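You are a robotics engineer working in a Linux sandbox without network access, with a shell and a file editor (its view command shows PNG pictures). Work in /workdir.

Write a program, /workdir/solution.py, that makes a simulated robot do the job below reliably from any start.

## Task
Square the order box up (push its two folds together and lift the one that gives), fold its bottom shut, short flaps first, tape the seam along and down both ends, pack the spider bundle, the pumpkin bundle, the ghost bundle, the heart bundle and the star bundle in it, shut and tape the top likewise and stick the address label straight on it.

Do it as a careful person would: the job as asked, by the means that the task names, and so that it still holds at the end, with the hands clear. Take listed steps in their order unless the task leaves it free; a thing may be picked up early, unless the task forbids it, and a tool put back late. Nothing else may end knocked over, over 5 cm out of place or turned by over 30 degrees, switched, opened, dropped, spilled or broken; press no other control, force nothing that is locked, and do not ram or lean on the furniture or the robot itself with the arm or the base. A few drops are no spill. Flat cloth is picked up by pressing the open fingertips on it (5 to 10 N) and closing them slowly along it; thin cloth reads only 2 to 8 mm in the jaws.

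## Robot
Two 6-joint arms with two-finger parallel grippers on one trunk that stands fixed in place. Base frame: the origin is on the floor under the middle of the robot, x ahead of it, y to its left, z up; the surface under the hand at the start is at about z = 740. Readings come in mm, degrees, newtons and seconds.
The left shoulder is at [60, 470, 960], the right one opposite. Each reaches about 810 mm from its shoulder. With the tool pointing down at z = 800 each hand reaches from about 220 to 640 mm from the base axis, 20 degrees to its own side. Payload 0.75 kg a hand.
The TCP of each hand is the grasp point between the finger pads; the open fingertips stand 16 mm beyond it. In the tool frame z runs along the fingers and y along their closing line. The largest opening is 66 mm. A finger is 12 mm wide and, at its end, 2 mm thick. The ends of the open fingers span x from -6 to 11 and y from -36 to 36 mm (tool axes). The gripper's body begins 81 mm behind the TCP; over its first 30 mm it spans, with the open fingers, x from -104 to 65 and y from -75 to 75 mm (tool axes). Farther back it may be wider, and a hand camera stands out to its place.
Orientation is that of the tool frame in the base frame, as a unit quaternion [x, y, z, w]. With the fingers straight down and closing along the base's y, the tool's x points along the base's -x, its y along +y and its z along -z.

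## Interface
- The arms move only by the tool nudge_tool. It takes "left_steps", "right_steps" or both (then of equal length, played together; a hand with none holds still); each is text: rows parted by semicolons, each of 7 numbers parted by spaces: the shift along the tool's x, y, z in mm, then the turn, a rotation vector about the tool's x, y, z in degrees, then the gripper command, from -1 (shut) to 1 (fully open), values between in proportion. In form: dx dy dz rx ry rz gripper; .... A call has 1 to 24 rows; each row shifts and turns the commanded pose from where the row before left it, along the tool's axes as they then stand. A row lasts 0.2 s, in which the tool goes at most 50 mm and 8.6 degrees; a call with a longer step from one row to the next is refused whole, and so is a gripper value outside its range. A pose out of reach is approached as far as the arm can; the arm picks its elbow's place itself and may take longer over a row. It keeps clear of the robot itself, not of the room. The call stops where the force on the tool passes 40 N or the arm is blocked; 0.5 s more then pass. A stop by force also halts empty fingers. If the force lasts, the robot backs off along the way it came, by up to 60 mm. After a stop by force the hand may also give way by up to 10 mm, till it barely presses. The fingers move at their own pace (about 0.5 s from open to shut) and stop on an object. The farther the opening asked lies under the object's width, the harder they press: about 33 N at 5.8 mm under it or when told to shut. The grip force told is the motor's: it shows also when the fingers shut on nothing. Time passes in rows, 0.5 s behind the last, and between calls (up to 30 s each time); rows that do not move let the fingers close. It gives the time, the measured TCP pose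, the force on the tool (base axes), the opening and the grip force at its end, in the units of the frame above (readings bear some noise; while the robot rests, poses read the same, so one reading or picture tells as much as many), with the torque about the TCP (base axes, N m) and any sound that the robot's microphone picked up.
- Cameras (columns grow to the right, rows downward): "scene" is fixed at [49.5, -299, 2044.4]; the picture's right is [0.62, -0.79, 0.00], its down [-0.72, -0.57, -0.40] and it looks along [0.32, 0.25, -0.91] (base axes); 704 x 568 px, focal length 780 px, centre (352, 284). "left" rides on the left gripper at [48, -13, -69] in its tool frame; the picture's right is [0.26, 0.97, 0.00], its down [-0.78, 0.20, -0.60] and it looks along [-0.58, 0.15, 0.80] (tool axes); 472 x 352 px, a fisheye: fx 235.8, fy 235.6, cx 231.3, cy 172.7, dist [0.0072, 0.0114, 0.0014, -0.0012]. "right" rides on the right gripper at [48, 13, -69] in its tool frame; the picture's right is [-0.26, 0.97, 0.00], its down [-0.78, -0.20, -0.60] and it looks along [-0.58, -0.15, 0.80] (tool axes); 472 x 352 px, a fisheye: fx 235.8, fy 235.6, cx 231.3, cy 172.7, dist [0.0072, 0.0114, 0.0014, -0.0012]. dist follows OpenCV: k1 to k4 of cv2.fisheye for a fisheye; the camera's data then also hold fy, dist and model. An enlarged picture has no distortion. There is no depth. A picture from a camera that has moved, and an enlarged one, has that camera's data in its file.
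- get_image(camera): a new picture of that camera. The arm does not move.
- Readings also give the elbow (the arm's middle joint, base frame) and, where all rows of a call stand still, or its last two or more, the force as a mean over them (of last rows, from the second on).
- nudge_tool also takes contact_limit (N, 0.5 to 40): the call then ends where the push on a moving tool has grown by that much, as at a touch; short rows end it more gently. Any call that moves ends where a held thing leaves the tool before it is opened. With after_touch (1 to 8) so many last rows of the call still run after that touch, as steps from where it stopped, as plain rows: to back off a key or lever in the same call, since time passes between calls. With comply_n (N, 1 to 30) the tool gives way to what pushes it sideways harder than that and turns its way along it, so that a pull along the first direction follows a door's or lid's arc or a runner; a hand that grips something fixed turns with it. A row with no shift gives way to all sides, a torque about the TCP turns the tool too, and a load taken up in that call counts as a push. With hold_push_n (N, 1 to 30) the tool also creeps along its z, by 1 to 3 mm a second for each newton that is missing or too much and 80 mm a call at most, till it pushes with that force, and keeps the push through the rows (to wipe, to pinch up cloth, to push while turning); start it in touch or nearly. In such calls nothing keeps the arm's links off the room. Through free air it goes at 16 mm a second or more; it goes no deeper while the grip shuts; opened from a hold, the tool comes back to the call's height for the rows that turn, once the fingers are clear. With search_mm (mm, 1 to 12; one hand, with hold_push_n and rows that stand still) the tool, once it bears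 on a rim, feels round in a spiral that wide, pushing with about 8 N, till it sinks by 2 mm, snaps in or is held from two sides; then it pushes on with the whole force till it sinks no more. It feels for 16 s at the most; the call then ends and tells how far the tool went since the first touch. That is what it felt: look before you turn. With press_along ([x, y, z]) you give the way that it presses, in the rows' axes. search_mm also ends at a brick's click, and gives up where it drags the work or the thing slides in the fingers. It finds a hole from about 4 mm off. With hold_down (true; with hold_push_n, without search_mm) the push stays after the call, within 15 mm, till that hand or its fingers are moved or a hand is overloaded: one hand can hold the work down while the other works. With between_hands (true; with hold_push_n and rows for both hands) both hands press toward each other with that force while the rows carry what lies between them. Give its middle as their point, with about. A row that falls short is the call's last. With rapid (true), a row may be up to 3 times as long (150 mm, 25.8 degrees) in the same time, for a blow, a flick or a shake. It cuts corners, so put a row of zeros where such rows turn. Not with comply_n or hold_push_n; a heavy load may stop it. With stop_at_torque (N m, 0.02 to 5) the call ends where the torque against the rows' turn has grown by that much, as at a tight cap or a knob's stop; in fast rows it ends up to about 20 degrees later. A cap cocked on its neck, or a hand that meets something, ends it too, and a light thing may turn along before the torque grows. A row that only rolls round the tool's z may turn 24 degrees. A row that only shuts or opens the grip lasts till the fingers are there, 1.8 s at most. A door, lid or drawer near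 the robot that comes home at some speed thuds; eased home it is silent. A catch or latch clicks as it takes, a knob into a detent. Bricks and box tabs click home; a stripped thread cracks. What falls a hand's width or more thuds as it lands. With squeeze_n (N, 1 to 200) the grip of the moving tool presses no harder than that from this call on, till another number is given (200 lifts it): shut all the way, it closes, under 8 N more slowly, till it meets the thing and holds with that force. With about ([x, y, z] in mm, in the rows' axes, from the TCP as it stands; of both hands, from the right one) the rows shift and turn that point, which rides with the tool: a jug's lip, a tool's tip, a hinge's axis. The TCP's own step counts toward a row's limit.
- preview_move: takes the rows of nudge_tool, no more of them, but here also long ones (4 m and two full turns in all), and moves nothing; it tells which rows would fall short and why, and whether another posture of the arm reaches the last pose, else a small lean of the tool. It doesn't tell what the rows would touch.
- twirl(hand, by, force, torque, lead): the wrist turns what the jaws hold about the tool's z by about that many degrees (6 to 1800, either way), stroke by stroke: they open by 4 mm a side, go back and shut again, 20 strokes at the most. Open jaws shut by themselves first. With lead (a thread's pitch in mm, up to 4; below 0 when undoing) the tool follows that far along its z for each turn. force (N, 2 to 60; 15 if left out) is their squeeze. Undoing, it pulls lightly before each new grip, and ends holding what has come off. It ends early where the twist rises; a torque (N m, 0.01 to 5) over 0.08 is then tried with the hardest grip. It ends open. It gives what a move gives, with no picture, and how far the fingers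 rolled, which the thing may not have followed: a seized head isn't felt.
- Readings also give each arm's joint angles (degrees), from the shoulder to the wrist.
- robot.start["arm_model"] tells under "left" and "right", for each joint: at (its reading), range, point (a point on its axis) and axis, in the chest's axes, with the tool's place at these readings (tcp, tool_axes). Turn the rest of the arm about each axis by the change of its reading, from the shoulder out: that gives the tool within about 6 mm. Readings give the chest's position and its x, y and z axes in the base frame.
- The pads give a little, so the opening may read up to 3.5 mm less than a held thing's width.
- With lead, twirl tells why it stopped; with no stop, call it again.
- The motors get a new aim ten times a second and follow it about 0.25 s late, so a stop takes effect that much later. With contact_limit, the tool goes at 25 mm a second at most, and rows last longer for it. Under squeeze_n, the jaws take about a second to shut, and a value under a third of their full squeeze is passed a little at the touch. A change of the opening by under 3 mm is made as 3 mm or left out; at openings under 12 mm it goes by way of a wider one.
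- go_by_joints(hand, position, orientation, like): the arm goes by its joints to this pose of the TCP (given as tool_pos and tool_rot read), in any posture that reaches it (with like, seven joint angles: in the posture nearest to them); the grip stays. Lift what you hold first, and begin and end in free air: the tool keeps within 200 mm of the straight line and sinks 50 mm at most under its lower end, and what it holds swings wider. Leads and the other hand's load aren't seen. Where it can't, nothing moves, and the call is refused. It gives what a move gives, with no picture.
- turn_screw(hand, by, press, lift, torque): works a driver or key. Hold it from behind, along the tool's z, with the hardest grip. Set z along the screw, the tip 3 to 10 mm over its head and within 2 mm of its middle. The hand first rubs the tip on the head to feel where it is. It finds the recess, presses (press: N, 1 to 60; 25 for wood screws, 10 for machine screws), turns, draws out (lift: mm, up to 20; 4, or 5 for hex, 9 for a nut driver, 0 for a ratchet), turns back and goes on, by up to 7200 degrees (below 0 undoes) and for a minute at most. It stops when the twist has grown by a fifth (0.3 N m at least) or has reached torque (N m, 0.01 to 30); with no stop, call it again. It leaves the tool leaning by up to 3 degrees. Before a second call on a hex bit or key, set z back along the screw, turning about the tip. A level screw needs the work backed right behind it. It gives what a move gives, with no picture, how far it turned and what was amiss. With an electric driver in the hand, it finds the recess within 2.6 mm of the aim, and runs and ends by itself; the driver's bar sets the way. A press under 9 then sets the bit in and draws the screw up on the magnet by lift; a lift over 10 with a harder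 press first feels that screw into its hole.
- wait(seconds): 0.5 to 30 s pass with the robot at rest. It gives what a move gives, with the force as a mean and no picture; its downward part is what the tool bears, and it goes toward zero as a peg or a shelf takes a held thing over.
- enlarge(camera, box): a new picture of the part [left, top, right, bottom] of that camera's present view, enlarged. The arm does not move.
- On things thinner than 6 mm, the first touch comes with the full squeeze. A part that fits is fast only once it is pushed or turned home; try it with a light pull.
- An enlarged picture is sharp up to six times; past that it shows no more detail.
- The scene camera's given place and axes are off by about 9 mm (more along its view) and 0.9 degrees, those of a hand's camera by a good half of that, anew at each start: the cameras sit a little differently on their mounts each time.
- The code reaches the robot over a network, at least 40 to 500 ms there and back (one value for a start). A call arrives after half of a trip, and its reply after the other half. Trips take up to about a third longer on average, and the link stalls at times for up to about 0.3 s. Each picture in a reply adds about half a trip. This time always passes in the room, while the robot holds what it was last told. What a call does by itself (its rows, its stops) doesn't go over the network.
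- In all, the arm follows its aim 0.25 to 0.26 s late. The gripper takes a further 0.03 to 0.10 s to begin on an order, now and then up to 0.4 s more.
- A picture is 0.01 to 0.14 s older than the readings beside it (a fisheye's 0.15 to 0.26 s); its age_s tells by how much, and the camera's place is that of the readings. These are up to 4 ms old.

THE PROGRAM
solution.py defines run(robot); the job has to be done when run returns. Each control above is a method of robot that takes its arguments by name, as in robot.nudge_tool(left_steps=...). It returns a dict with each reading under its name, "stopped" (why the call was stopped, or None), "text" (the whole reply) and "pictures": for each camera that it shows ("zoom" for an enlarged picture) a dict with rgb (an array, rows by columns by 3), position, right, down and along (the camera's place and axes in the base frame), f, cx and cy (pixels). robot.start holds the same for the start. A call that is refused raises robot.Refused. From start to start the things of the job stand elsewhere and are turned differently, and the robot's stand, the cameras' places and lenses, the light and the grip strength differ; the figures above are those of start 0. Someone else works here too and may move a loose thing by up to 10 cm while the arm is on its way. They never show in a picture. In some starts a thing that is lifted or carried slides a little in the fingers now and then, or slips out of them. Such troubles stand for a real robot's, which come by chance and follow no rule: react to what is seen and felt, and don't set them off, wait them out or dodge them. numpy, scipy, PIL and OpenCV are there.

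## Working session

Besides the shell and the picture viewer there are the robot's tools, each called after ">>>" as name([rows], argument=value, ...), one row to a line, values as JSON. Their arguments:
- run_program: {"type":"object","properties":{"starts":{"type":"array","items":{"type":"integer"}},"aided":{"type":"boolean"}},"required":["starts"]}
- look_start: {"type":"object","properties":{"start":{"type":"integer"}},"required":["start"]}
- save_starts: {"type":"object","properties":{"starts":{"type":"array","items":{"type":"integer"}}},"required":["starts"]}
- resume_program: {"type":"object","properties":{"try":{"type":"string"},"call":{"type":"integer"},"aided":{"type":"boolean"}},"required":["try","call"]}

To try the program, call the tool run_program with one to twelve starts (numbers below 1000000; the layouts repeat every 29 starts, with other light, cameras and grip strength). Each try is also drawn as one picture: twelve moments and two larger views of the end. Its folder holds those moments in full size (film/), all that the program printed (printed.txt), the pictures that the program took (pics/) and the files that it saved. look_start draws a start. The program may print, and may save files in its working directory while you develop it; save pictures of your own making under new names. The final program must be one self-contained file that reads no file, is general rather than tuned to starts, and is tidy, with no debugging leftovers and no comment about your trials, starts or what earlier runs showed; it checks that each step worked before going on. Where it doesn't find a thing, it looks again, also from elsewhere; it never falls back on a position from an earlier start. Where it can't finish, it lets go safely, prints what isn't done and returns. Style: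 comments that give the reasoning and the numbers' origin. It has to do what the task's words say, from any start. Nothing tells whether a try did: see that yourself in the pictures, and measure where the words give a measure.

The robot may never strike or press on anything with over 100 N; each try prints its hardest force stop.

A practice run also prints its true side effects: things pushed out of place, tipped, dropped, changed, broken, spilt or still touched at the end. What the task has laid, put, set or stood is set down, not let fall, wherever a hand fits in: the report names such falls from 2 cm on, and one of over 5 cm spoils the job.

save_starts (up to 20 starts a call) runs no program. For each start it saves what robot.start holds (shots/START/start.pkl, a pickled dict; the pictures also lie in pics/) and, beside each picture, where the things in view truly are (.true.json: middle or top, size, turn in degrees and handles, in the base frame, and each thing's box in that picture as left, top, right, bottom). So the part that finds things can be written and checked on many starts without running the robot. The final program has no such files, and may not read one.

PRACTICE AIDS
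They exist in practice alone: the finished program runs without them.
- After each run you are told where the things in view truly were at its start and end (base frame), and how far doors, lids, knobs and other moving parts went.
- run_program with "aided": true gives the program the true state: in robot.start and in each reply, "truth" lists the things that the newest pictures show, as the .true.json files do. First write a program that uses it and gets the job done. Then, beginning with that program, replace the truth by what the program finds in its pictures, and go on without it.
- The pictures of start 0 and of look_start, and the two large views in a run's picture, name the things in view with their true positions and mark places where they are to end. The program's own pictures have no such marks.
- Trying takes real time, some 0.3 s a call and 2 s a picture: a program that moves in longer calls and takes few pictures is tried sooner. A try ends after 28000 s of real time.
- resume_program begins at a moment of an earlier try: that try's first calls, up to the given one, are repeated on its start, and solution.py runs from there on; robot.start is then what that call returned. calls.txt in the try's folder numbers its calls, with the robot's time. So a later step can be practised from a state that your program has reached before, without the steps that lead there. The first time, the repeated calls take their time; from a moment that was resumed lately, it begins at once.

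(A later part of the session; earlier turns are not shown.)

```bash
cd /workdir && sed -n 272,484p src/6_job.py
```

```text
        peek()
        log('span', span - norm(right.pose.p - left.pose.p))
        self.go(mm=6, touching=True, left=tips(0, push)['left'], right=tips(-6, push, 60)['right'])
        peek()
        log('span', span - norm(right.pose.p - left.pose.p))
        return table

    def square_up(self):
        table = self.open_folds(6.5)
        self.box.shear = 28
        self.see('scene', moved=(25, 8), shear=8)
        flat = Site.of(self.place, TABLE + table[1])
        stop = self.arm['left'].pose.but(push=5 * flat.u)
        rising = [at_rising_fold(flat, shear, ZERO) for shear in range(34, 77, 7)]
        self.go(mm=7, touching=True, left=[stop] * len(rising), right=[pose.but(push=5 * unit(stop.p - pose.p)) for pose in rising])
        self.go(mm=7, touching=True, left=stop, right=at_rising_fold(flat, 79, -14 * Z - 3 * flat.u))
        peek()
        self.go(mm=12, touching=True, left=[stop.but(push=ZERO).moved(out * flat.u + up * Z) for out, up in ((-12, 8), (-50, 60), (-120, 130))],
                right=[at_rising_fold(flat, shear, -14 * Z - 3 * flat.u) for shear in (82, 88, 96)])
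        peek()
        self.park('left')
        self.go(mm=7, touching=True, right=[at_rising_fold(flat, shear, -force * Z) for shear, force in ((105, 13), (115, 9), (125, 7), (136, 6))])
        peek()
        log('height', self.arm['right'].pose.p[2] - flat.c[2])
        self.go(mm=8, touching=True, right=[at_rising_fold(flat, shear, -2 * Z) for shear in range(128, 87, -8)])
        self.go(right=[self.arm['right'].aim.but(push=ZERO).moved(out * flat.u + up * Z) for out, up in ((5, 25), (60, 70))])
        self.box.shear = 90
        self.see('scene', 'right', moved=(60, 12), shear=8)

    def stand_up(self):
        """Take the tube by its upper near flap and stand it on its far flaps, at the place where it is to be shut."""
        slant, _ = self.flap_slant(self.place)

        def lying():
            return Site.of(self.place, TABLE + CARD + HALF_WIDE)._replace(c=self.box.middle(self.place))

        def held(middle, depth):
            return on_upper_flap(middle, 0, depth, 12, slant).moved(HALF_WIDE * cos(self.box.shear) * middle.u)

        self.to(right=held(lying(), -35).moved(30 * Z).but(gap=54))
        self.see('right', 'scene', moved=(4, 1))
        self.go(right=held(lying(), -15).moved(6 * Z))
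        self.go(mm=10, right=held(lying(), 30))
        self.grip(right=0)
        old, middle, path = self.place.copy(), lying(), []
        old[:2] = middle.c[:2]
        for t in np.linspace(0, 1, 10):
            site = Site.of(old + (self.stand - old) * t, TABLE + 120 * sin(90 * t) + 78.5 * cos(90 * t) + 40)
            path.append(on_upper_flap(site, 90 * t, 30, 12 - 20 * t, slant).moved(HALF_WIDE * cos(self.box.shear) * site.u))
        self.go(mm=12, deg=4, touching=True, right=path)
        peek()
        self.go(mm=5, touching=True, right=path[-1].moved(-40 * Z))
        peek()
        self.grip(right=54)
        self.go(mm=12, right=path[-1].moved(20 * Z - 8 * site.e))
        self.box.lying, self.place = False, self.stand
        self.see('scene', 'right', moved=(40, 15), shear=8, flaps=5)

    # ------------------------------------------------------------ shutting

    def lock_square(self):
        """A short flap that leans in by 16 degrees keeps the tube square, but only a square tube lets it in.
        So both are gripped, which squares it, and the right one is bent in while the left hand makes way."""
        self.to(**{hand: pose.but(gap=50) for hand, pose in astride_short_flaps(self.top, 12, 115).items()})
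        self.see('left', 'right', 'scene', moved=(4, 1), shear=3)
        top = self.top
        self.go(**astride_short_flaps(top, 8, 88))
        self.go(mm=12, **astride_short_flaps(top, 4, 50))
        self.grip(left=0, right=0)
        peek()
        self.go(deg=4, touching=True, **both([astride_short_flaps(top, angle, 50) for angle in (10, 20, 30, 42)]))
        peek()
        self.grip(left=OPEN, right=OPEN)
        self.go(**astride_short_flaps(top, 25, 115))
        self.box.shear, self.box.flaps = 89, np.array([0, 17, 0, -17.0])
        self.see('left', 'right', 'scene', moved=(20, 8), shear=3, flaps=(3, 8, 3, 8))

    def fold_short_flaps(self, most=130):
        """Card springs back by some 55 degrees, so the flaps are pushed on into the box. Both go at once: one
        alone would slide the box."""
        begin = dict(zip(HANDS, self.box.flaps[[3, 1]]))
        self.to(**{hand: on_short_flap(self.top, hand, begin[hand], 18).moved(45 * Z) for hand in HANDS})
        self.see('left', 'right', moved=(4, 1))
        top = self.top
        self.go(**{hand: on_short_flap(top, hand, begin[hand], 12) for hand in HANDS})
        path = [{hand: on_short_flap(top, hand, begin[hand] + (40 - begin[hand]) * t) for hand in HANDS} for t in (0, 0.25, 0.5, 0.75)]
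        path += [{hand: on_short_flap(top, hand, angle) for hand in HANDS} for angle in range(40, most + 1, 10)]
        self.go(mm=6, touching=True, **both(path[:7]))
        peek()
        self.go(mm=6, touching=True, **both(path[7:]))
        peek()
        self.call('wait', seconds=20)
        self.go(mm=8, touching=True, **both([{hand: on_short_flap(top, hand, angle, 1) for hand in HANDS} for angle in range(most - 10, 59, -10)]))
        self.go(**{hand: on_short_flap(top, hand, 50, 25).moved(40 * Z) for hand in HANDS})
        self.box.flaps = np.array([0, 76, 0, 76.0])
        self.see('left', 'right', 'scene', moved=(20, 8), flaps=(3, 6, 3, 6))

    def fold_long_flaps(self):
        """The long flaps jam on short ones that stand up at all. So the right hand holds these down until the far
        flap lies over them, and then fetches the near one."""
        self.to(left=on_long_flap(self.top, 'left', 0, 50), right=between_short_flaps(self.top, 85, 33))
        self.see('left', 'right', 'scene', moved=(4, 1))
        top = self.top
        self.go(right=between_short_flaps(top, 60, 33))
        self.settle('right')
        self.go(mm=10, right=between_short_flaps(top, 1, 33))
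        self.grip(right=60)
        self.go(mm=5, touching=True, right=between_short_flaps(top, -15, 60))
        peek()
        self.go(left=on_long_flap(top, 'left', 0, 10))
        self.go(mm=5, touching=True, left=[on_long_flap(top, 'left', angle, force=force)
                                           for angle, force in ((3, 10), (10, 10), (20, 10), (30, 10), (42, 6))])
        peek()
        self.grip(right=33)
        self.go(mm=15, right=between_short_flaps(top, 100, 33).moved(-13 * top.e))
        self.box.flaps = np.array([0, 88, 42, 88.0])
        self.to(right=on_long_flap(top, 'right', 0, 35))
        self.go(right=on_long_flap(top, 'right', 0, 10))
        self.go(mm=5, touching=True, right=[on_long_flap(top, 'right', angle, force=10) for angle in (3, 10, 20, 30)])
        peek()
        self.go(mm=6, touching=True, **both([{hand: on_long_flap(top, hand, angle, force=6) for hand in HANDS} for angle in (45, 54, 62, 71, 80, 90)]))
        peek()
        self.call('wait', seconds=15)
        self.go(mm=10, touching=True, **both([{hand: on_long_flap(top, hand, angle, up) for hand in HANDS} for angle, up in ((70, 3), (62, 45))]))
        self.box.flaps = np.array([45, 88, 45, 88.0])
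        self.see('left', 'right', 'scene', moved=(20, 8), flaps=(10, 2, 10, 2))

    # ------------------------------------------------------------ taping

    def take_gun(self):
        arm = self.arm['right']
        self.to(right=at_handle(self.gun, 190).moved(-20 * heading(self.gun[2])).but(gap=54))
        self.go(right=arm.aim.but(R=arm.aim.R @ spin(1, 25)))
        view = self.view('right')
        self.gun = refine([view], HANDLE.plus(HUB), red_like, self.gun)
        shot(view, at_place(HANDLE.plus(HUB), self.gun)); log('gun', self.gun, true_thing('red tape gun'))
        self.go(right=[at_handle(self.gun, up) for up in (110, 55)])
        self.settle('right')
        self.go(mm=12, right=at_handle(self.gun))
        self.settle('right', mm=2)
        self.grip(right=0)
        self.go(mm=8, rest=3, touching=True, right=at_handle(self.gun, 110))
        self.go(mm=20, right=at_handle(self.gun, 320))
        self.hold_gun(HANGING)

    def hold_gun(self, grasp):
        arm, self.grasp = self.arm['right'], grasp
        arm.contact = grasp.p + grasp.R @ ROLLER
        arm.load = gun_balls(grasp)

    def see_gun(self, mm, deg):
        """Measure how the gun sits in the fingers. The left camera looks along the seam, the scene camera across it."""
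        arm, grasp = self.arm['right'], self.grasp
        tool, load, arm.load = arm.pose, arm.load, None
        views = [self.view('left', masked=()), self.view('scene', tool.p + tool.R @ arm.contact)]
        arm.load = load

        def changed(x):
            R = turn(x[3:]) @ grasp.R
            return Pose(grasp.p + x[:3] + (grasp.R - R) @ ROLLER / 4, R)

        def solids_at(x):
            return TAPE.placed(*changed(x)[:2]).placed(tool.p, tool.R)

        fit = fit_outline(views, solids_at, lambda x: [view.eye for view in views], tape_like, np.zeros(6),
                          np.diag([mm, mm / 2, mm, deg, deg, deg]) ** 2)
        [shot(view, solids_at(fit.x)) for view in views]; log('gunfit', fit.good, fit.points, '%.2f' % fit.share, fit.x)
        if fit.share > 0.3:
            self.hold_gun(changed(fit.x))
        log('roller', self.roller(), true_roller(self))
        return fit.good

    def roller(self):
        """Where the roller's axis is by the readings: (u, e, z) from the middle of the shut flaps' surface."""
        arm, top = self.arm['right'], self.top
        return (arm.pose.p + arm.pose.R @ arm.contact - top.at(0, 0, 1.5 * CARD)) @ np.column_stack([top.u, top.e, Z])

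    def hold_flaps(self):
        self.to(left=across_seam(self.top, 110))
        self.settle('left')
        self.see('left', 'scene', moved=(4, 1), flaps=(5, 1, 5, 1))
        top = self.top
        self.go(mm=8, touching=True, left=[across_seam(top, 60), across_seam(top, 0, 5), across_seam(top, 0, 17)])
        self.box.flaps = np.full(4, 90.0)
        self.see('left', 'scene', moved=(10, 4), flaps=1)

    def twist_gun(self, deg):
        """The handle has 6 degrees of play to either side in the fingers, which a push on the roller takes up."""
        R = self.grasp.R @ spin(2, deg + math.degrees(math.asin(self.grasp.R[1, 0])))
        self.hold_gun(Pose(self.grasp.p + (self.grasp.R - R) @ (32 * X), R))

    def roll(self, u, z, lean=8, push=(0, 0), skew=(0, 0)):
        """Bring the roller's axis there. The tape's pull and the joints' friction put it off by up to 15 mm, which
        the readings show, so the aim is corrected. Where the roller presses, the aim follows it instead: the push is
        right only if it is reckoned from where the card is met."""
        self.sounds = []
        pressed = np.array([push[0], 0, push[1]]) != 0
        self.sunk = self.sunk * pressed
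        for _ in range(3):
            top = self.top._replace(c=self.top.at(*(self.drift + self.sunk)))
            self.go(mm=6, deg=3, touching=True, right=with_roller(top, self.grasp, u, z, lean, push, skew))
            miss = self.roller() - [u, 0, z] - self.sunk
            self.drift = np.clip(self.drift - 0.7 * miss * ~pressed, -20, 20)
            self.sunk = np.clip(self.sunk + 0.7 * miss * pressed, -12, 12)
            if norm(miss * [1, 1.7, 1]) < 5:
                break
        log('roll', (u, z, lean, push), self.roller(), self.drift, self.sunk, true_roller(self), self.sounds)

    def tape_start(self):
        self.hold_gun(HANGING)
        self.drift = self.sunk = ZERO
        self.to(right=with_roller(self.top, self.grasp, 110, 70))
        self.go(right=with_roller(self.top, self.grasp, 100, 35))
```

```bash
cd /workdir && cat src/1_base.py src/3_motion.py
```

```text
import itertools
import math
import re
from typing import NamedTuple

import cv2
import numpy as np
from scipy.spatial.transform import Rotation

X, Y, Z = np.eye(3)
ZERO = np.zeros(3)
HANDS = ('left', 'right')
TABLE = 740.0


class Trouble(Exception):
    """A step did not go as planned."""


class OutOfReach(Trouble):
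    """No posture of the arm gives a pose; nothing has moved."""


# ---------------------------------------------------------------- geometry

def norm(v):
    return np.linalg.norm(v, axis=-1)


def unit(v):
    v = np.asarray(v, float)
    return v / norm(v)[..., None]


def sin(deg):
    return np.sin(np.radians(deg))


def cos(deg):
    return np.cos(np.radians(deg))


def wrap(deg, period=360):
    return (deg + period / 2) % period - period / 2


def heading(deg):
    return np.array([cos(deg), sin(deg), 0.0])


def yaw_of(v):
    return math.degrees(math.atan2(v[1], v[0]))


def level(v):
    return np.asarray(v, float) * [1, 1, 0]


def turn(vector):
    """The rotation matrix of a rotation vector."""
    return cv2.Rodrigues(np.radians(np.asarray(vector, float)))[0]


def turn_of(R):
    """The rotation vector of a rotation matrix."""
    return np.degrees(Rotation.from_matrix(R).as_rotvec())


def spin(axis, deg):
    """Rotation matrices about the coordinate axis 0, 1 or 2, for any array of angles."""
    i, j = (axis + 1) % 3, (axis + 2) % 3
    R = np.zeros(np.shape(deg) + (3, 3))
    R[..., axis, axis] = 1
    R[..., i, i] = R[..., j, j] = cos(deg)
    R[..., j, i], R[..., i, j] = sin(deg), -sin(deg)
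    return R


def frame(z, x=None, y=None):
    """Tool axes with the fingers along z, and x or y as near as may be to the one given."""
    z = unit(z)
    y = unit(np.cross(z, x if y is None else np.cross(y, z)))
    return np.column_stack([np.cross(y, z), y, z])


def leaning(*leans):
    """The fingers' direction when the wrist leans from the vertical by (level direction, angle) pairs."""
    return unit(-Z - sum(d * sin(a) / cos(a) for d, a in leans))


class Pose(NamedTuple):
    """A pose of the point between the fingertips, the opening (None: as it is) and the push to exert."""
    p: np.ndarray
    R: np.ndarray
    gap: float = None
    push: np.ndarray = ZERO

    def moved(self, shift):
        return self._replace(p=self.p + shift)

    def but(self, **changes):
        return self._replace(**changes)

    def toward(self, other, t):
        return Pose(self.p + (other.p - self.p) * t, self.R @ turn(t * turn_of(self.R.T @ other.R)),
                    self.gap if other.gap is None else other.gap, self.push + (other.push - self.push) * t)

    def steps_to(self, other, mm, deg):
        return math.ceil(max(norm(other.p - self.p) / mm, norm(turn_of(self.R.T @ other.R)) / deg, 1))


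class Solids(NamedTuple):
    """Cuboids: their middles, axes and half sizes."""
    middle: np.ndarray
    axes: np.ndarray
    half: np.ndarray

    @staticmethod
    def of(items):
        return Solids(*(np.array(column, float) for column in zip(*items)))

    def placed(self, p, R):
        return Solids(p + self.middle @ R.T, R @ self.axes, self.half)

    def plus(self, other):
        return Solids(*(np.concatenate(pair) for pair in zip(self, other)))

    def footprints(self):
        corners = np.array([[1, 1, 0], [1, -1, 0], [-1, -1, 0], [-1, 1, 0]])
        return [(middle + corners * half @ axes.T)[:, :2] for middle, axes, half in zip(*self)]

    def distance(self, points):
        """From each point to the nearest cuboid; below 0 inside."""
        out = np.abs((points.reshape(-1, 3) - self.middle[:, None]) @ self.axes) - self.half[:, None]
        return (norm(np.maximum(out, 0)) + np.minimum(out.max(-1), 0)).min(0).reshape(points.shape[:-1])

    def depth(self, eye, rays):
        """How far each ray goes to the first cuboid; infinite if it misses them all."""
        start = (eye - self.middle)[:, None] @ self.axes
        along = rays.reshape(-1, 3) @ self.axes + 1e-12
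        a, b = (-self.half[:, None] - start) / along, (self.half[:, None] - start) / along
        enter, leave = np.minimum(a, b).max(-1), np.maximum(a, b).min(-1)
        return np.where((enter < leave) & (enter > 0), enter, np.inf).min(0).reshape(rays.shape[:-1])


# ---------------------------------------------------------------- the arms' build

# Lengths and ranges as robot.start["arm_model"] gives them. The fingertips are 16 mm beyond the TCP.
SIDE = {'left': 1, 'right': -1}
SHOULDER = {hand: np.array([60.0, 470.0 * SIDE[hand], 960.0]) for hand in HANDS}
UPPER_ARM, FOREARM, TIP, HAND = np.array([60.0, 0.0, 300.0]), 300.0, 16.0, 215.7
# The wrist's bend is kept on its positive side: rows that pass through zero there shift the command.
RANGE = np.array([[-175, 175], [-104, 70], [2, 178], [-175, 175], [6, 126], [-175, 175]], float)
TOOL_AXES = spin(1, 90)
OPEN = 66.0


def links(hand, q):
    """Elbow, wrist, fingertip and tool axes for any array of six joint angles."""
    s = -SIDE[hand]
    upper = spin(2, s * q[..., 0]) @ spin(1, q[..., 1])
    lower = upper @ spin(1, q[..., 2] - 90)
    R = lower @ spin(0, s * q[..., 3]) @ spin(1, q[..., 4]) @ spin(0, s * q[..., 5]) @ TOOL_AXES
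    elbow = SHOULDER[hand] + upper @ UPPER_ARM
    wrist = elbow + FOREARM * lower[..., 0]
    return elbow, wrist, wrist + HAND * R[..., 2], R


def forward(hand, q):
    return Pose(*links(hand, q)[2:])


def inverse(hand, pose):
    """The joint angles for a pose, or None where the arm is too short (5 mm are kept in hand)."""
    s, upper, offset = -SIDE[hand], norm(UPPER_ARM), yaw_of(UPPER_ARM[[2, 0]])
    w = pose.p - HAND * pose.R[:, 2] - SHOULDER[hand]
    d = norm(w)
    if not 120 < d < upper + FOREARM - 5:
        return None
    q1 = math.degrees(math.acos(w[2] / d) - math.acos((upper ** 2 + d * d - FOREARM ** 2) / (2 * upper * d))) - offset
    q2 = 180 + offset - math.degrees(math.acos((upper ** 2 + FOREARM ** 2 - d * d) / (2 * upper * FOREARM)))
    M = (spin(2, yaw_of(w)) @ spin(1, q1 + q2 - 90)).T @ pose.R @ TOOL_AXES.T
    return np.array([s * yaw_of(w), q1, q2, s * yaw_of([-M[2, 0], M[1, 0]]),
                     math.degrees(math.acos(np.clip(M[0, 0], -1, 1))), s * yaw_of([M[0, 2], M[0, 1]])])


def spare(q):
    """Degrees to the nearest end of a joint's range."""
    return -math.inf if q is None else float(np.minimum(q - RANGE[:, 0], RANGE[:, 1] - q).min())


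# The hand as balls (x, y, z, radius; tool axes, from the fingertips), after the spans in its description:
# a finger (y from its pad), then the rail, the fisheye camera, the second camera, motor and wrist.
FINGER_BALLS = np.array([[0, 1, -5, 6], [2, 5, -18, 9], [5, 10, -34, 12], [7, 16, -52, 17], [9, 18, -76, 20]], float)
BODY_BALLS = np.array([[0, y, -119, 23] for y in (-53, -26, 0, 26, 53)]
                      + [[46, 0, -94, 25], [-45, 0, -145, 18], [-86, 0, -132, 26], [0, 0, -155, 40], [0, 0, -212, 40]], float)


def balls(hand, q, gap, load=None):
    """Middles and radii of balls that cover the arm, its hand and what that holds."""
    elbow, wrist, p, R = links(hand, q)
    finger = FINGER_BALLS + [0, gap / 2, 0, 0]
    tool = np.vstack([finger, finger * [1, -1, 1, 1], BODY_BALLS] + ([] if load is None else [load]))
    t = np.linspace(0.14, 1, 7)[:, None]
    arm = [a[..., None, :] + (b - a)[..., None, :] * t for a, b in ((wrist, elbow), (elbow, SHOULDER[hand]))]
    middles = np.concatenate([p[..., None, :] + tool[:, :3] @ np.swapaxes(R, -1, -2), *arm], axis=-2)
    return middles, np.r_[tool[:, 3], [38] * 7, [52] * 7]


# ---------------------------------------------------------------- moving

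# The joints are soft. From comparing commands with readings: each stays behind its command by a dead band
# (degrees), sags under the arm's weight (degrees), and gives way to a load by its stiffness (N m / rad).
DEAD_BAND = np.array([0.13, 0.92, 0.5, 0.2, 0.2, 0.35])
SAG = np.array([0.0, 0.85, 0.3, 0.0, 0.1, 0.0])
STIFFNESS = np.array([150.0, 265.0, 170.0, 70.0, 40.0, 12.0])
# Corners of a finger (tool axes, from the tip of its pad), to tell where it shows in its own camera.
FINGER_HULL = np.array([[x, y, z] for z, xs, back in ((1, (-7, 7), 4), (-46, (-9, 24), 22), (-64, (-10, 31), 42), (-101, (-12, 42), 50))
                        for x in xs for y in (-1, back)], float)
# A hand camera's place, and the middle of what it sees past the fingers (tool axes, from the fingertips).
CAMERA = {hand: (np.array([48, -13 * side, -85]), unit([-0.4, 0.1 * side, 0.9])) for hand, side in SIDE.items()}


class Row(NamedTuple):
    """One step of an arm: the pose meant, its joint readings, the lead over friction, and the pose commanded."""
    aim: Pose
    joints: np.ndarray
    lead: np.ndarray
    command: Pose


class Arm:
    def __init__(self, hand, rig, reply):
        self.hand, self.rig = hand, rig
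        self.load = None            # balls round what it holds
        self.contact = ZERO         # where it pushes, in the tool's axes from the fingertips
        self.read(reply)
        self.restart(self.width)

    def read(self, reply):
        R = Rotation.from_quat(reply[self.hand + '_tool_rot']).as_matrix()
        q = np.delete(np.array(reply[self.hand + '_joint angles'], float), 2)
        # The pose is told more finely than the joints.
        fine = inverse(self.hand, Pose(reply[self.hand + '_tool_pos'] + TIP * R[:, 2], R))
        self.q = fine if fine is not None and np.abs(fine - q).max() < 0.3 else q
        self.width = reply[self.hand + '_width']
        self.force = np.array(reply[self.hand + '_wrist_force'], float)

    def restart(self, gap, sag=SAG):
        """Take the command, which is never told, to be what holds the arm where it is."""
        self.sag = SAG.copy()
        self.row = Row(self.pose.but(gap=gap), self.q, np.zeros(6), forward(self.hand, self.q - sag))

    @property
    def pose(self):
        return self.rig.tool(self.hand, self.q)

    @property
    def aim(self):
        """The last pose asked for, by the newest estimate of the rig."""
        return self.rig.tool(self.hand, self.row.joints).but(gap=self.row.aim.gap, push=self.row.aim.push)

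    def balls(self, q=None, gap=None):
        return balls(self.hand, (self.q if q is None else q) + self.rig.x[Rig.PART[self.hand][:6]],
                     self.row.aim.gap if gap is None else gap, self.load)

    def reaches(self, *poses, degrees=5):
        joints = [self.rig.joints(self.hand, pose) for pose in poses]
        return all(spare(q) > degrees for q in joints) and (np.abs(np.diff(joints, axis=0)) < 120).all()

    def row_to(self, aim, last, q=None):
        """Command beyond the aim by the dead band, against the sag, and by what the push will bend the arm."""
        q = self.rig.joints(self.hand, aim) if q is None else q
        if spare(q) < 1.5 or np.abs(q - last.joints).max() > 90:
            raise OutOfReach(f'the {self.hand} hand cannot get to {aim.p.round()}')
        lead = np.clip(last.lead + 8 * (q - last.joints), -DEAD_BAND, DEAD_BAND)
        _, _, p, R = links(self.hand, q + 0.01 * np.eye(7, 6))
        point = p + R @ self.contact
        torque = (point[:6] - point[6]) @ aim.push / 1000 / math.radians(0.01)
        return Row(aim, q, lead, forward(self.hand, q + lead - self.sag + np.degrees(torque / STIFFNESS)))

    def learn(self):
        """After a move through free air, what is left between aim and reading is sag."""
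        self.sag = self.sag + 0.8 * (self.q - self.row.joints)
        if np.abs(self.sag - SAG).max() > 3.5:
            self.restart(self.row.aim.gap)


class Stopped(Trouble):
    """The robot ended a call early, by force or because something left the fingers."""


class Motion:
    """Both arms, moved in true coordinates."""

    def __init__(self, robot, rig):
        self.robot, self.rig = robot, rig
        self.arm = {hand: Arm(hand, rig, robot.start) for hand in HANDS}
        self.overview = View('scene', robot.start['pictures']['scene'])
        self.sounds = []
        self.random = np.random.default_rng(0)

    def call(self, name, **arguments):
        reply = getattr(self.robot, name)(**arguments)
        if 'left_tool_pos' in reply:
            for arm in self.arm.values():
                arm.read(reply)
        self.sounds += re.findall(r'heard: (.*)', reply['text'])
        return reply

    def go(self, mm=25, deg=6, rest=0, touching=False, **paths):
        """Move one hand or both in straight lines through a pose or a list of poses, by so many mm and degrees a row."""
        paths = {hand: [path] if isinstance(path, Pose) else path for hand, path in paths.items()}
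        rows = {hand: [self.arm[hand].row._replace(aim=self.arm[hand].aim)] for hand in paths}
        for goals in zip(*paths.values()):
            starts = [rows[hand][-1].aim for hand in paths]
            # A push grows by 5 N a row at the most.
            n = max(max(a.steps_to(b, mm, deg), math.ceil(norm(b.push - a.push) / 5)) for a, b in zip(starts, goals))
            for hand, a, b in zip(paths, starts, goals):
                for k in range(1, n + 1):
                    rows[hand].append(self.arm[hand].row_to(a.toward(b, k / n), rows[hand][-1]))
        self.play({hand: path[1:] + path[-1:] * rest for hand, path in rows.items()}, touching)

    def play(self, paths, touching):
        """Send rows, split where a step would pass the robot's limits of 50 mm and 8.6 degrees."""
        steps, last = [], {hand: self.arm[hand].row for hand in paths}
        for rows in zip(*paths.values()):
            n = max(last[hand].command.steps_to(row.command, 45, 8.4) for hand, row in zip(paths, rows))
            steps += [{hand: row._replace(command=last[hand].command.toward(row.command, k / n))
                       for hand, row in zip(paths, rows)} for k in range(1, n + 1)]
            last = steps[-1]
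        for first in range(0, len(steps), 24):
            text = {hand: [] for hand in paths}
            for step in steps[first:first + 24]:
                for hand, row in step.items():
                    a, b = self.arm[hand].row.command, row.command
                    shift = a.R.T @ (b.p - a.p - TIP * (b.R[:, 2] - a.R[:, 2]))
                    grip = np.clip(2 * row.aim.gap / OPEN - 1, -1, 1)
                    text[hand].append(' '.join(f'{v:.3f}' for v in (*shift, *turn_of(a.R.T @ b.R), grip)))
                    self.arm[hand].row = row
            reply = self.call('nudge_tool', **{hand + '_steps': '; '.join(rows) for hand, rows in text.items()})
            if reply['stopped']:
                for hand in paths:
                    self.arm[hand].restart(self.arm[hand].row.aim.gap, sag=0)
                raise Stopped(reply['stopped'])
        if not touching:
            for hand in paths:
                self.arm[hand].learn()

    def settle(self, *hands, mm=1.5):
        """Take up what the last move through free air has left over. A joint that went too far backs off and comes
        again from the same side: turning it round would bring in its friction twice, and that is not known so well."""
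        for _ in range(3):
            paths = {}
            for arm in (self.arm[hand] for hand in hands):
                if norm(arm.pose.p - arm.aim.p) > mm:
                    row, need = arm.row._replace(aim=arm.aim), arm.row.joints - arm.q
                    over = (row.lead * need < 0) & (np.abs(row.lead) > 0.7 * DEAD_BAND)
                    row = row._replace(lead=np.where(over, row.lead, np.clip(row.lead + 8 * need, -DEAD_BAND, DEAD_BAND)))
                    back = arm.row_to(row.aim, row, row.joints - 0.3 * over * np.sign(row.lead))
                    paths[arm.hand] = [back, back, *[arm.row_to(row.aim, back, row.joints)] * 2]
            if paths:
                self.play(paths, False)

    def grip(self, **gaps):
        """Open or shut, and give the fingers their half second and the 0.4 s by which they may start late."""
        self.go(rest=3, touching=True, **{hand: self.arm[hand].aim.but(gap=gap) for hand, gap in gaps.items()})

    def clearance(self, hand, q, things, gap=None):
        """For each posture, the least gap from the arm to the things and to the other arm."""
        middles, radii = self.arm[hand].balls(q, gap)
        others, other_radii = self.arm['right' if hand == 'left' else 'left'].balls()
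        between = (norm(middles[..., None, :] - others) - other_radii).min(-1) - 15
        return (np.minimum(things.distance(middles[..., :-3, :]), between[..., :-3]) - radii[:-3]).min(-1)

    def route(self, hand, goal, things, gap):
        """Joint postures from here to the goal that keep clear of the things: straight, else by one or two random stops."""
        start = self.arm[hand].row.joints
        ends = self.clearance(hand, np.array([start, goal]), things, gap)

        def line(a, b):
            return np.linspace(a, b, int(np.abs((b - a) / [2, 2, 2.5, 4, 4, 5]).max()) + 2)[1:]

        def clear(path):
            # 25 mm are kept, but near the ends no more than these have.
            away = [np.abs((path - end) * [1, 1, 1, 0.4, 0.5, 0.2]).max(1) for end in (start, goal)]
            need = np.minimum(25, np.minimum(ends[0] - 3 + away[0], ends[1] - 3 + away[1]))
            return (self.clearance(hand, path, things, gap) > need).all()

        def by(*stops):
            points = [start, *stops, goal]
            return np.vstack([line(a, b) for a, b in zip(points, points[1:])])

        def stop(near, scale):
            raised = near + scale * (self.random.normal(size=6) * [15, 10, 12, 20, 15, 20] + [0, -12, -8, 0, 0, 0])
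            return np.clip(raised, RANGE[:, 0] + 5, RANGE[:, 1] - 5)

        if clear(by()):
            return by()
        for scale in (0.4, 0.7, 1.0, 1.5, 2.0):
            tries = [by(stop(start + (goal - start) * self.random.random(), scale)) for _ in range(25)]
            tries += [by(stop(start, scale), stop(goal, scale)) for _ in range(25)]
            for path in sorted(tries, key=len):
                if clear(path):
                    return path
        raise OutOfReach(f'the {hand} hand finds no free way')

    def travel(self, hand, pose, things, pace=2):
        """Go to a pose by the joints, round the things. The path has a posture every 2 degrees; pace of them make a row."""
        arm, goal = self.arm[hand], self.rig.joints(hand, pose)
        if spare(goal) < 2:
            raise OutOfReach(f'the {hand} hand cannot get to {pose.p.round()}')
        gap = arm.row.aim.gap if pose.gap is None else pose.gap
        rows = [arm.row]
        for q in self.route(hand, goal, things, max(gap, arm.row.aim.gap))[::-pace][::-1]:
            rows.append(arm.row_to(self.rig.tool(hand, q).but(gap=gap), rows[-1], q))
        self.play({hand: rows[1:] + rows[-1:]}, False)

    def vantage(self, hand, target, distance, things, wish=None, steep=40):
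        """A free pose whose camera looks down on the target, at least so steeply.

        Of many drawn by lot it takes the one nearest to the wished wrist angles, else to the present posture.
        """
        camera, sight = CAMERA[hand]
        found = []
        for R in Rotation.random(3000, random_state=1).as_matrix():
            if (R @ sight)[2] < -sin(steep) and R[2, 2] < -0.3:
                pose = Pose(target - R @ (camera + distance * sight), R, OPEN)
                q = self.rig.joints(hand, pose)
                if spare(q) > 8:
                    cost = norm((q - self.arm[hand].q) * [2, 2, 2, 1, 1, 0.6]) if wish is None else norm(q[3:] - wish)
                    found.append((cost, q, pose))
        for _, q, pose in sorted(found, key=lambda item: item[0]):
            if self.clearance(hand, q, things, OPEN) > 30:
                return pose
        raise OutOfReach(f'the {hand} hand finds no place to look at {target.round()} from')

    def view(self, camera, around=None, masked=HANDS):
        """A picture, with the robot's parts masked out. Around a point, the scene camera's is enlarged to 520 mm."""
        if camera == 'scene' and around is not None:
            whole = self.overview
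            middle = whole.pixels(around, self.rig.eye(whole))
            half = 260 * whole.focal[0] / norm(around - whole.told.p) * np.array([1, 0.81])
            middle = np.clip(middle, half, whole.free.shape[::-1] - half)
            reply = self.call('enlarge', camera=camera, box=[round(v) for v in (*(middle - half), *(middle + half))])
        else:
            reply = self.call('get_image', camera=camera)
        view = View(camera, next(iter(reply['pictures'].values())))
        if camera != 'scene':
            arm = self.arm[camera]
            view.joints, read = arm.q, forward(camera, arm.q)
            view.play = 0.06 * norm(arm.aim.push)       # under a push the links flex beyond what the motors tell
            for side in (-1, 1):
                corners = (FINGER_HULL + [0, arm.width / 2, 0]) * [1, side, 1]
                edges = corners[:, None, None] + (corners[None, :, None] - corners[:, None, None]) * np.linspace(0, 1, 6)[:, None]
                view.hide(read.p + edges.reshape(-1, 3) @ read.R.T, 13)
            if arm.load is not None:
                view.hide_balls(read.p + arm.load[:, :3] @ read.R.T, arm.load[:, 3] + 8)
            view.free[view.rays(np.stack(np.indices(view.free.shape)[::-1], axis=-1)) @ view.told.R[:, 2] < cos(58)] = 0
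        view.eye = self.rig.eye(view)
        for hand in set(masked) - {camera}:
            middles, radii = self.arm[hand].balls()
            view.hide_balls(middles, radii + 14)
        return view
```

```bash
cd /workdir && cat src/4_things.py src/5_poses.py
```

```text
# ---------------------------------------------------------------- the things on the table

def block(low, high):
    low, high = np.array(low, float), np.array(high, float)
    return (low + high) / 2, np.eye(3), (high - low) / 2


def standing(x, y, size, turns=(0,)):
    """Cuboids on the table, about (x, y) in a thing's own axes. Several turned ones make a drum."""
    return [(np.array([x, y, TABLE + size[2] / 2]), spin(2, deg), np.array(size) / 2) for deg in turns]


# Sizes as measured in the pictures, each in the thing's own level axes.
FLAT_BOX = Solids.of(standing(HALF_WIDE, 0, (370, 240, 12)))
BOARD = Solids.of(standing(0, 0, (190, 280, 13)))
BUNDLE_ZONE = Solids.of(standing(0, 0, (160, 256, 44)))
# The gun lies on its side, x from the handle to the roller. It is placed by the middle of its handle.
HANDLE = Solids.of([block((-60, -11, TABLE + 14), (60, 11, TABLE + 44))])
HUB = Solids.of(standing(129, 25.5, (72, 30, 57), (0, 45, 90, 135)))
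GUN = HANDLE.plus(Solids.of(standing(129, 25.5, (100, 42, 58), (0, 45, 90, 135)) + standing(205, -20, (85, 55, 58))
                            + standing(65, 15, (50, 50, 58))))
GUN_MIDDLE = 29.0       # the height of the handle's middle and of the tape's
# From the handle's middle: the roller, the orange parts (roll, roller and the tape between them), and balls round all.
ROLLER, ROLLER_RADIUS = np.array([235.0, -33.5, 0.0]), 12.0
TAPE = Solids.of([([129.5, 26.5, 0], spin(2, deg), (53, 10.5, 24)) for deg in np.arange(0, 180, 22.5)]
                 + [(ROLLER, spin(2, deg), (11.5, 5, 24)) for deg in (0, 45, 90, 135)] + [([202.7, 2.7, 0], spin(2, -61.7), (47, 0.5, 24))])
GUN_BALLS = np.array([[-45, 0, 0, 20], [0, 0, 0, 20], [45, 0, 0, 24], [129, 25.5, 0, 61], [190, -10, 0, 45], [225, -25, 0, 38]], float)
# The label lies on its feeder, x along it from the end that overhangs.
LABEL_HEIGHT = TABLE + 75
LABEL = Solids.of([block((-50, -31, LABEL_HEIGHT - 0.4), (50, 31, LABEL_HEIGHT + 0.4))])
FEEDER = Solids.of(standing(33, 0, (118, 120, 75)))

BOARD_TOP, BUNDLE_HEIGHT = TABLE + 13, 31.0


class Bundle(NamedTuple):
    name: str
    closing: float      # the way in which it is narrow enough for the fingers: 0 along its paper band, 90 across
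    length: float       # at right angles to that
    slot: tuple         # its place in the box: column along the long walls, and far (1) or near (-1) row
    half: tuple         # the right half of its top's outline, as x, y, x, y ...
    only_right: tuple = ()

    @property
    def outline(self):
        half = np.reshape(self.half, (-1, 2))
        return np.vstack([np.reshape(self.half[:-4] + self.only_right + self.half[-4:], (-1, 2)), half[::-1] * [-1, 1]])


BUNDLES = (
    Bundle('spider', 90, 80, (0, 1), (12, -27, 18, -19, 41, -19, 41, -2, 30, 2, 20, 1, 19, 3, 26, 9, 38, 7, 38, 10, 30, 15,
                                          18, 9, 13, 14, 18, 20, 28, 22, 26, 26, 16, 25, 9, 15)),
    Bundle('pumpkin', 0, 62, (1, 1), (14, -30, 15, -25, 28, -18, 28, -2, 23, 9, 16, 16, 5, 18, 2, 30), (21, 20, 21, 26, 16, 23, 7, 23)),
    Bundle('ghost', 0, 65, (-1, 1), (0, -25, 10, -32, 19, -25, 27, -30, 28, -3, 25, -1, 20, 19, 13, 28, 4, 32)),
    Bundle('heart', 90, 61, (1, -1), (0, -27, 4, -20, 23, -20, 23, -3, 29, 4, 30, 14, 24, 23, 16, 26, 9, 25, 0, 17)),
    Bundle('star', 90, 58, (-1, -1), (0, -20, 18, -27, 17, -19, 21, -18, 21, -2, 29, 7, 10, 12, 0, 27)))

PLATE = block((-300, -900, 0), (172, 900, 838))         # the robot's own
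FAR_SIDE = block((650, -200, 0), (1500, 1200, 1010))    # where the instruction cards stand
# On long ways the arms also keep above all that lies on the table, which is under 80 mm high.
ROOM = Solids.of([PLATE, FAR_SIDE, block((172, -1200, 0), (1500, 1200, TABLE + 80))])


def find_flat_box(views):
    plan = Plan(views, [450, -150, TABLE + 8], (640, 900), 3)
    return plan.best_match(card_like(plan.rgb), FLAT_BOX.footprints(), range(-177, 1, 3))


def find_board(views, box):
    plan = Plan(views, [470, 170, TABLE + 13], (560, 700), 3)
    image = np.where(box.distance(plan.points) < 12, 0, board_like(plan.rgb))
    return plan.best_match(image, BOARD.footprints(), range(-180, 0, 3))


def find_gun(views):
    plan = Plan(views, [430, -450, TABLE + 48], (560, 640), 3)
    return plan.best_match(red_like(plan.rgb), HANDLE.plus(HUB).footprints(), range(-90, 90, 3))


def find_label(views):
    plan = Plan(views, [600, -330, LABEL_HEIGHT], (400, 560), 2)
    return plan.best_match(paper_like(plan.rgb), LABEL.footprints(), range(-90, 90, 3))


def brightest(plan, channel):
    """Where a colour channel is the brightest within 20 mm, which holds in sun and shadow alike."""
    value = np.nan_to_num(plan.rgb[..., channel])
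    near = np.ones((int(40 / plan.mm),) * 2, np.uint8)
    return ramp(value / (cv2.dilate(cv2.GaussianBlur(value, (0, 0), 2 / plan.mm), near) + 5), 0.45, 0.9)


def refine_label(view, near, z):
    """Its place from a rough one; None if it is not there. In blue it stands out from card and tape, too."""
    plan = Plan([view], [*near[:2], z], (190, 190), 0.7)
    place, score = plan.best_match(brightest(plan, 2), LABEL.footprints(), near[2] + np.arange(-15, 15.1, 0.75), rim=4, depth=3)
    log('label', place, '%.2f' % score)
    return place if score > 0.2 else None


def find_bundles(views, bundles, middle, z):
    """Rough places of these bundles, if their tops, bright in red, are at height z. They are much alike, so the surest
    match goes first, and its spot is then closed to the others."""
    plan = Plan(views, [*middle[:2], z], (520, 520), 1.3)
    image, found, matches = brightest(plan, 0), {}, {}
    while len(found) < len(bundles):
        for bundle in set(bundles) - set(found) - set(matches):
            matches[bundle] = plan.best_match(image, [bundle.outline], range(0, 360, 5), rim=4, depth=4)
        best = max(matches, key=lambda bundle: matches[bundle][1])
        found[best] = matches[best][0]
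        log('find', best.name, matches[best])
        image[norm(plan.points[..., :2] - found[best][:2]) < 30] = 0.5
        matches = {bundle: match for bundle, match in matches.items() if norm(match[0][:2] - found[best][:2]) > 45}
    return found


def refine_bundle(view, bundle, near, z):
    """Its place from a rough one; None if it is not there."""
    plan = Plan([view], [*near[:2], z], (140, 140), 0.7)
    place, score = plan.best_match(brightest(plan, 0), [bundle.outline], near[2] + np.arange(-20, 21, 2), rim=4, depth=4)
    log('refine', bundle.name, place, '%.2f' % score)
    return place if score > 0.25 and norm(place[:2] - near[:2]) < 25 else None


def find_table_edge(views):
    """The x at which the table begins: the gap before it is darker all along."""
    plan = Plan(views, [240, 0, TABLE], (240, 1000), 3)
    shade = np.log(plan.rgb.mean(-1) + 8)
    steps = np.nan_to_num(np.clip(shade[:, 3:] - shade[:, :-3], -0.3, 0.3)).sum(0)
    return plan.point(np.flatnonzero(steps > 0.6 * steps.max())[-1] + 0.5, 0)[0]


# ---------------------------------------------------------------- where the hands go, in the box's own terms

class Site(NamedTuple):
    """A point of the box, with u along its long walls (to the robot's right) and e across (away from the robot)."""
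    c: np.ndarray
    u: np.ndarray
    e: np.ndarray

    @staticmethod
    def of(place, z):
        return Site(np.array([*place[:2], z]), heading(place[2]), heading(place[2] + 90))

    def at(self, u, e, z):
        return self.c + u * self.u + e * self.e + z * Z


def at_folds(flat, out, up, push=0):
    """Shut fingertips at the two folds of the flat box. They lean outward, so that an edge of each, which the
    fold can turn on, bears on it: flat pads would hold the fold shut."""
    return {'left': Pose(flat.at(-HALF_LONG - out, 0, up[0]), frame(leaning((-flat.u, 30)), y=-flat.u), 0, push * flat.u),
            'right': Pose(flat.at(HALF_LONG + 2 * HALF_WIDE + out, 0, up[1]), frame(leaning((flat.u, 26)), y=-flat.u), 0,
                          -push * flat.u)}


def at_rising_fold(flat, shear, push):
    """The right hand at the fold that rises, on its arc about the lower corner."""
    corner = flat.at(HALF_LONG + 2 * HALF_WIDE * cos(shear), 0, CARD + 2 * HALF_WIDE * sin(shear))
    return at_folds(flat, 0, (0, 0))['right'].but(p=corner, push=push)


def on_upper_flap(middle, rolled, depth, dip, slant):
    """Fingers over and under the lying tube's upper near flap, with the tube rolled by so much toward standing.
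    They dip against the flap's plane, and come in at a slant within it."""
    roll = turn(-rolled * middle.u)
    way = turn(-dip * middle.u) @ (middle.e * cos(slant) - middle.u * sin(slant))
    spot = -(LONG_HINGE + FLAP - depth) * middle.e + (HALF_WIDE + CARD / 2) * Z
    return Pose(middle.c + roll @ spot, roll @ frame(way, y=turn(-dip * middle.u) @ -Z))


def astride_short_flaps(top, angle, radius):
    """Fingers on both sides of each short flap, both flaps leaning toward the left by that angle."""
    way = Z * cos(angle) - top.u * sin(angle)
    return {hand: Pose(top.at(-side * (HALF_LONG + CARD / 2), 0, 0) + radius * way, frame(-way, x=-top.e))
            for hand, side in SIDE.items()}


def on_short_flap(top, hand, angle, off=0):
    """A shut fingertip on the outside of a short flap, or so far off it. The hand leans away from the other one and
    toward the robot, which keeps its rail and second camera off the long flaps. The push is the crease's: it bends
    with 16 N mm a degree, and by 35 degrees it has begun to yield."""
    inward = top.u * SIDE[hand]
    radius = np.interp(angle, (60, 110), (50, 40))
    way, face = Z * cos(angle) + inward * sin(angle), Z * sin(angle) - inward * cos(angle)
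    force = 0 if off else np.interp(angle, (30, 60, 130), (0, 4, 9))
    return Pose(top.at(-SIDE[hand] * (HALF_LONG + CARD / 2), 28, 0) + radius * way + (5 + off) * face,
                frame(leaning((-inward, np.interp(angle, (0, 40), (35, 17))), (-top.e, 18)), x=-top.e), 0, -force * face)


def between_short_flaps(top, up, gap):
    """Fingers in the gap between the short flaps: opened there, their backs hold both flaps down."""
    return Pose(top.at(0, 3, up), frame(-Z, x=-top.e), gap)


def on_long_flap(top, hand, angle, up=0, force=0):
    """A shut finger laid from outside over a long flap's edge: the far one for the left hand, the near one for the
    right. Pressed down, its sloping back sends the flap inward, and the push goes into the table instead of sliding
    the light box. As the flap sinks, the hand steepens and draws back until its tip is on the flap's face: across the
    seam it would be caught by the other flap."""
    side = SIDE[hand]
    slope, over = np.interp(angle, (30, 42, 65, 90), (10, 15, 28, 45)), np.interp(angle, (42, 62), (22, 0))
    radius = np.interp(angle, (62, 80), (FLAP, FLAP - 14))
    along, slant = (-92, 32) if hand == 'left' else (30, 25)
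    ahead = spin(2, slant) @ (-side * top.e)
    way, under = ahead * cos(slope) - Z * sin(slope), -ahead * sin(slope) - Z * cos(slope)
    edge = top.at(along, side * (HALF_WIDE + CARD / 2 - radius * sin(angle)), CARD + radius * cos(angle) + up)
    return Pose(edge + over * way - (2 + 0.44 * over) * under, frame(way, x=side * np.cross(ahead, Z)), 0, -force * Z)


def across_seam(top, up, force=0):
    """The open left fingers on both long flaps, leaning back so that the gun can come near."""
    return Pose(top.at(-20, 0, 8 + up), frame(leaning((-top.u, 42)), x=-Z), OPEN, -force * Z)


def beside_seam(top, up, force=0):
    """The open left fingers on the far long flap, leaning away from the gun's way."""
    return Pose(top.at(-10, 56, 6 + up), frame(leaning((top.e, 38), (-top.u, 15)), x=-top.e), OPEN, -force * Z)


def at_handle(gun, up=0):
    """Fingers at the gun's handle, as near to the heavy roll as they fit."""
    site = Site.of(gun, TABLE + 5)
    return Pose(site.at(32, 0, up), frame(-Z, x=site.u))


# Lifted, the gun swings in the fingers until its handle lies against the hand: its pose in the tool's axes.
HANG = 47.5
HANGING = Pose(np.array([-5, 5, -44.0]), np.array([[cos(HANG), 0, sin(HANG)], [0, -1, 0], [sin(HANG), 0, -cos(HANG)]]).T)


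def gun_balls(grasp):
    return np.column_stack([grasp.p + GUN_BALLS[:, :3] @ grasp.R.T, GUN_BALLS[:, 3]])


def with_roller(top, grasp, u, z, lean=8, push=(0, 0), skew=(0, 0)):
    """The pose that has the roller's axis at (u, z) from the middle of the shut flaps' surface. The handle stands up
    from it and leans by so much toward the left, which is the way that the gun goes."""
    gun = np.column_stack([top.u * sin(lean) - Z * cos(lean), top.u * cos(lean) + Z * sin(lean), -top.e])
    R = turn(skew[0] * top.u + skew[1] * Z) @ gun @ grasp.R.T
    return Pose(top.at(u, 0, 1.5 * CARD + z) - R @ (grasp.p + grasp.R @ ROLLER), R, 0, push[0] * top.u + push[1] * Z)


def laying_gun(gun, hang):
    """The hand on its arc about the gun's nose, which rests on the table while the gun swings back to level."""
    reach = ROLLER[0] - 32
    return at_handle(gun, reach * sin(hang)).moved(reach * (1 - cos(hang)) * heading(gun[2]))


# The box's outer corner from its middle, and the angle of the diagonal to its length.
CORNER = np.array([HALF_LONG, HALF_WIDE]) + CARD
DIAGONAL = yaw_of(CORNER)


def at_corners(site, out=0, force=0, slope=50, rolled=0):
    """Open fingers astride the far left and the near right corner: only the pads have any grip on the card.

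    The box is rolled by so much about that diagonal. The hands swing about their fingertips meanwhile, so that they
    slope down to it before the half turn and after it.
    """
    diagonal, way = heading(yaw_of(site.u) - DIAGONAL), heading(yaw_of(site.u) - 50)
    roll, slope = turn(rolled * diagonal), slope * cos(rolled)
    tips = OPEN / 2 * (sin(50) * site.u - cos(50) * site.e) - (4 + out) * way
    return {hand: Pose(site.c - side * (norm(CORNER) * diagonal - roll @ tips),
                       roll @ frame(side * way * cos(slope) - Z * sin(slope), x=Z), OPEN, side * force * diagonal)
            for hand, side in SIDE.items()}


# The hand is 169 mm broad across its two cameras and the box 150. So it goes in with its closing line along the box,
# leaning so far toward the small camera that the large one stays above the flaps. It takes a bundle leaning alike.
PACKING_LEAN, GRIP_DEPTH = 24, 13


def at_bundle(site, lean, tilt=0):
    """Fingers that close along u on a bundle whose top is at the site. The wrist leans toward e, and tilts toward u."""
    R = turn(tilt * site.e) @ frame(leaning((site.e, lean)), x=site.e)
    return Pose(site.at(0, 0, -GRIP_DEPTH), R, OPEN)


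def in_slot(place, slot):
    """A bundle's lowest edge 5 mm over the box's floor. At the ends the hand tilts, for its rail to clear the wall."""
    column, row = slot
    tilt = 21 * column * row
    middle = Site.of(place, TABLE + 2 * CARD + 5 + BUNDLE_HEIGHT + 26 * abs(sin(tilt))).at(62 * column, 35 * row, 0)
    return at_bundle(Site.of([*middle[:2], place[2] + 90 + 90 * row], middle[2]), PACKING_LEAN, tilt)


def by_short_flaps(top, up=0):
    """Fingers on both short flaps, to carry the open box. The left flap bends out, toward its far-off arm."""
    return {hand: astride_short_flaps(top, angle, 48 + up)[hand] for hand, angle in (('left', 25), ('right', 0))}


def pinching(label, u, up, slope=25, gap=0):
    """Fingers over and under a label, u from its middle along its length. The slope lifts the rail off what is below."""
    return Pose(label.at(u, 0, up), frame(label.u * cos(slope) - Z * sin(slope), y=Z), gap)


def label_site(top):
    """As the leaflet shows it: along the seam and beside it. The right hand brings it from the right."""
    return Site(top.at(0, 37, 1.5 * CARD), -top.u, -top.e)


def on_label(label, u, e, up=0, force=0):
    """The shut left fingers, leaning so far that only their slick side rubs on the label."""
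    return Pose(label.at(u, e, 2 + up), frame(leaning((label.u, 35)), y=label.u), 0, -force * Z)
```

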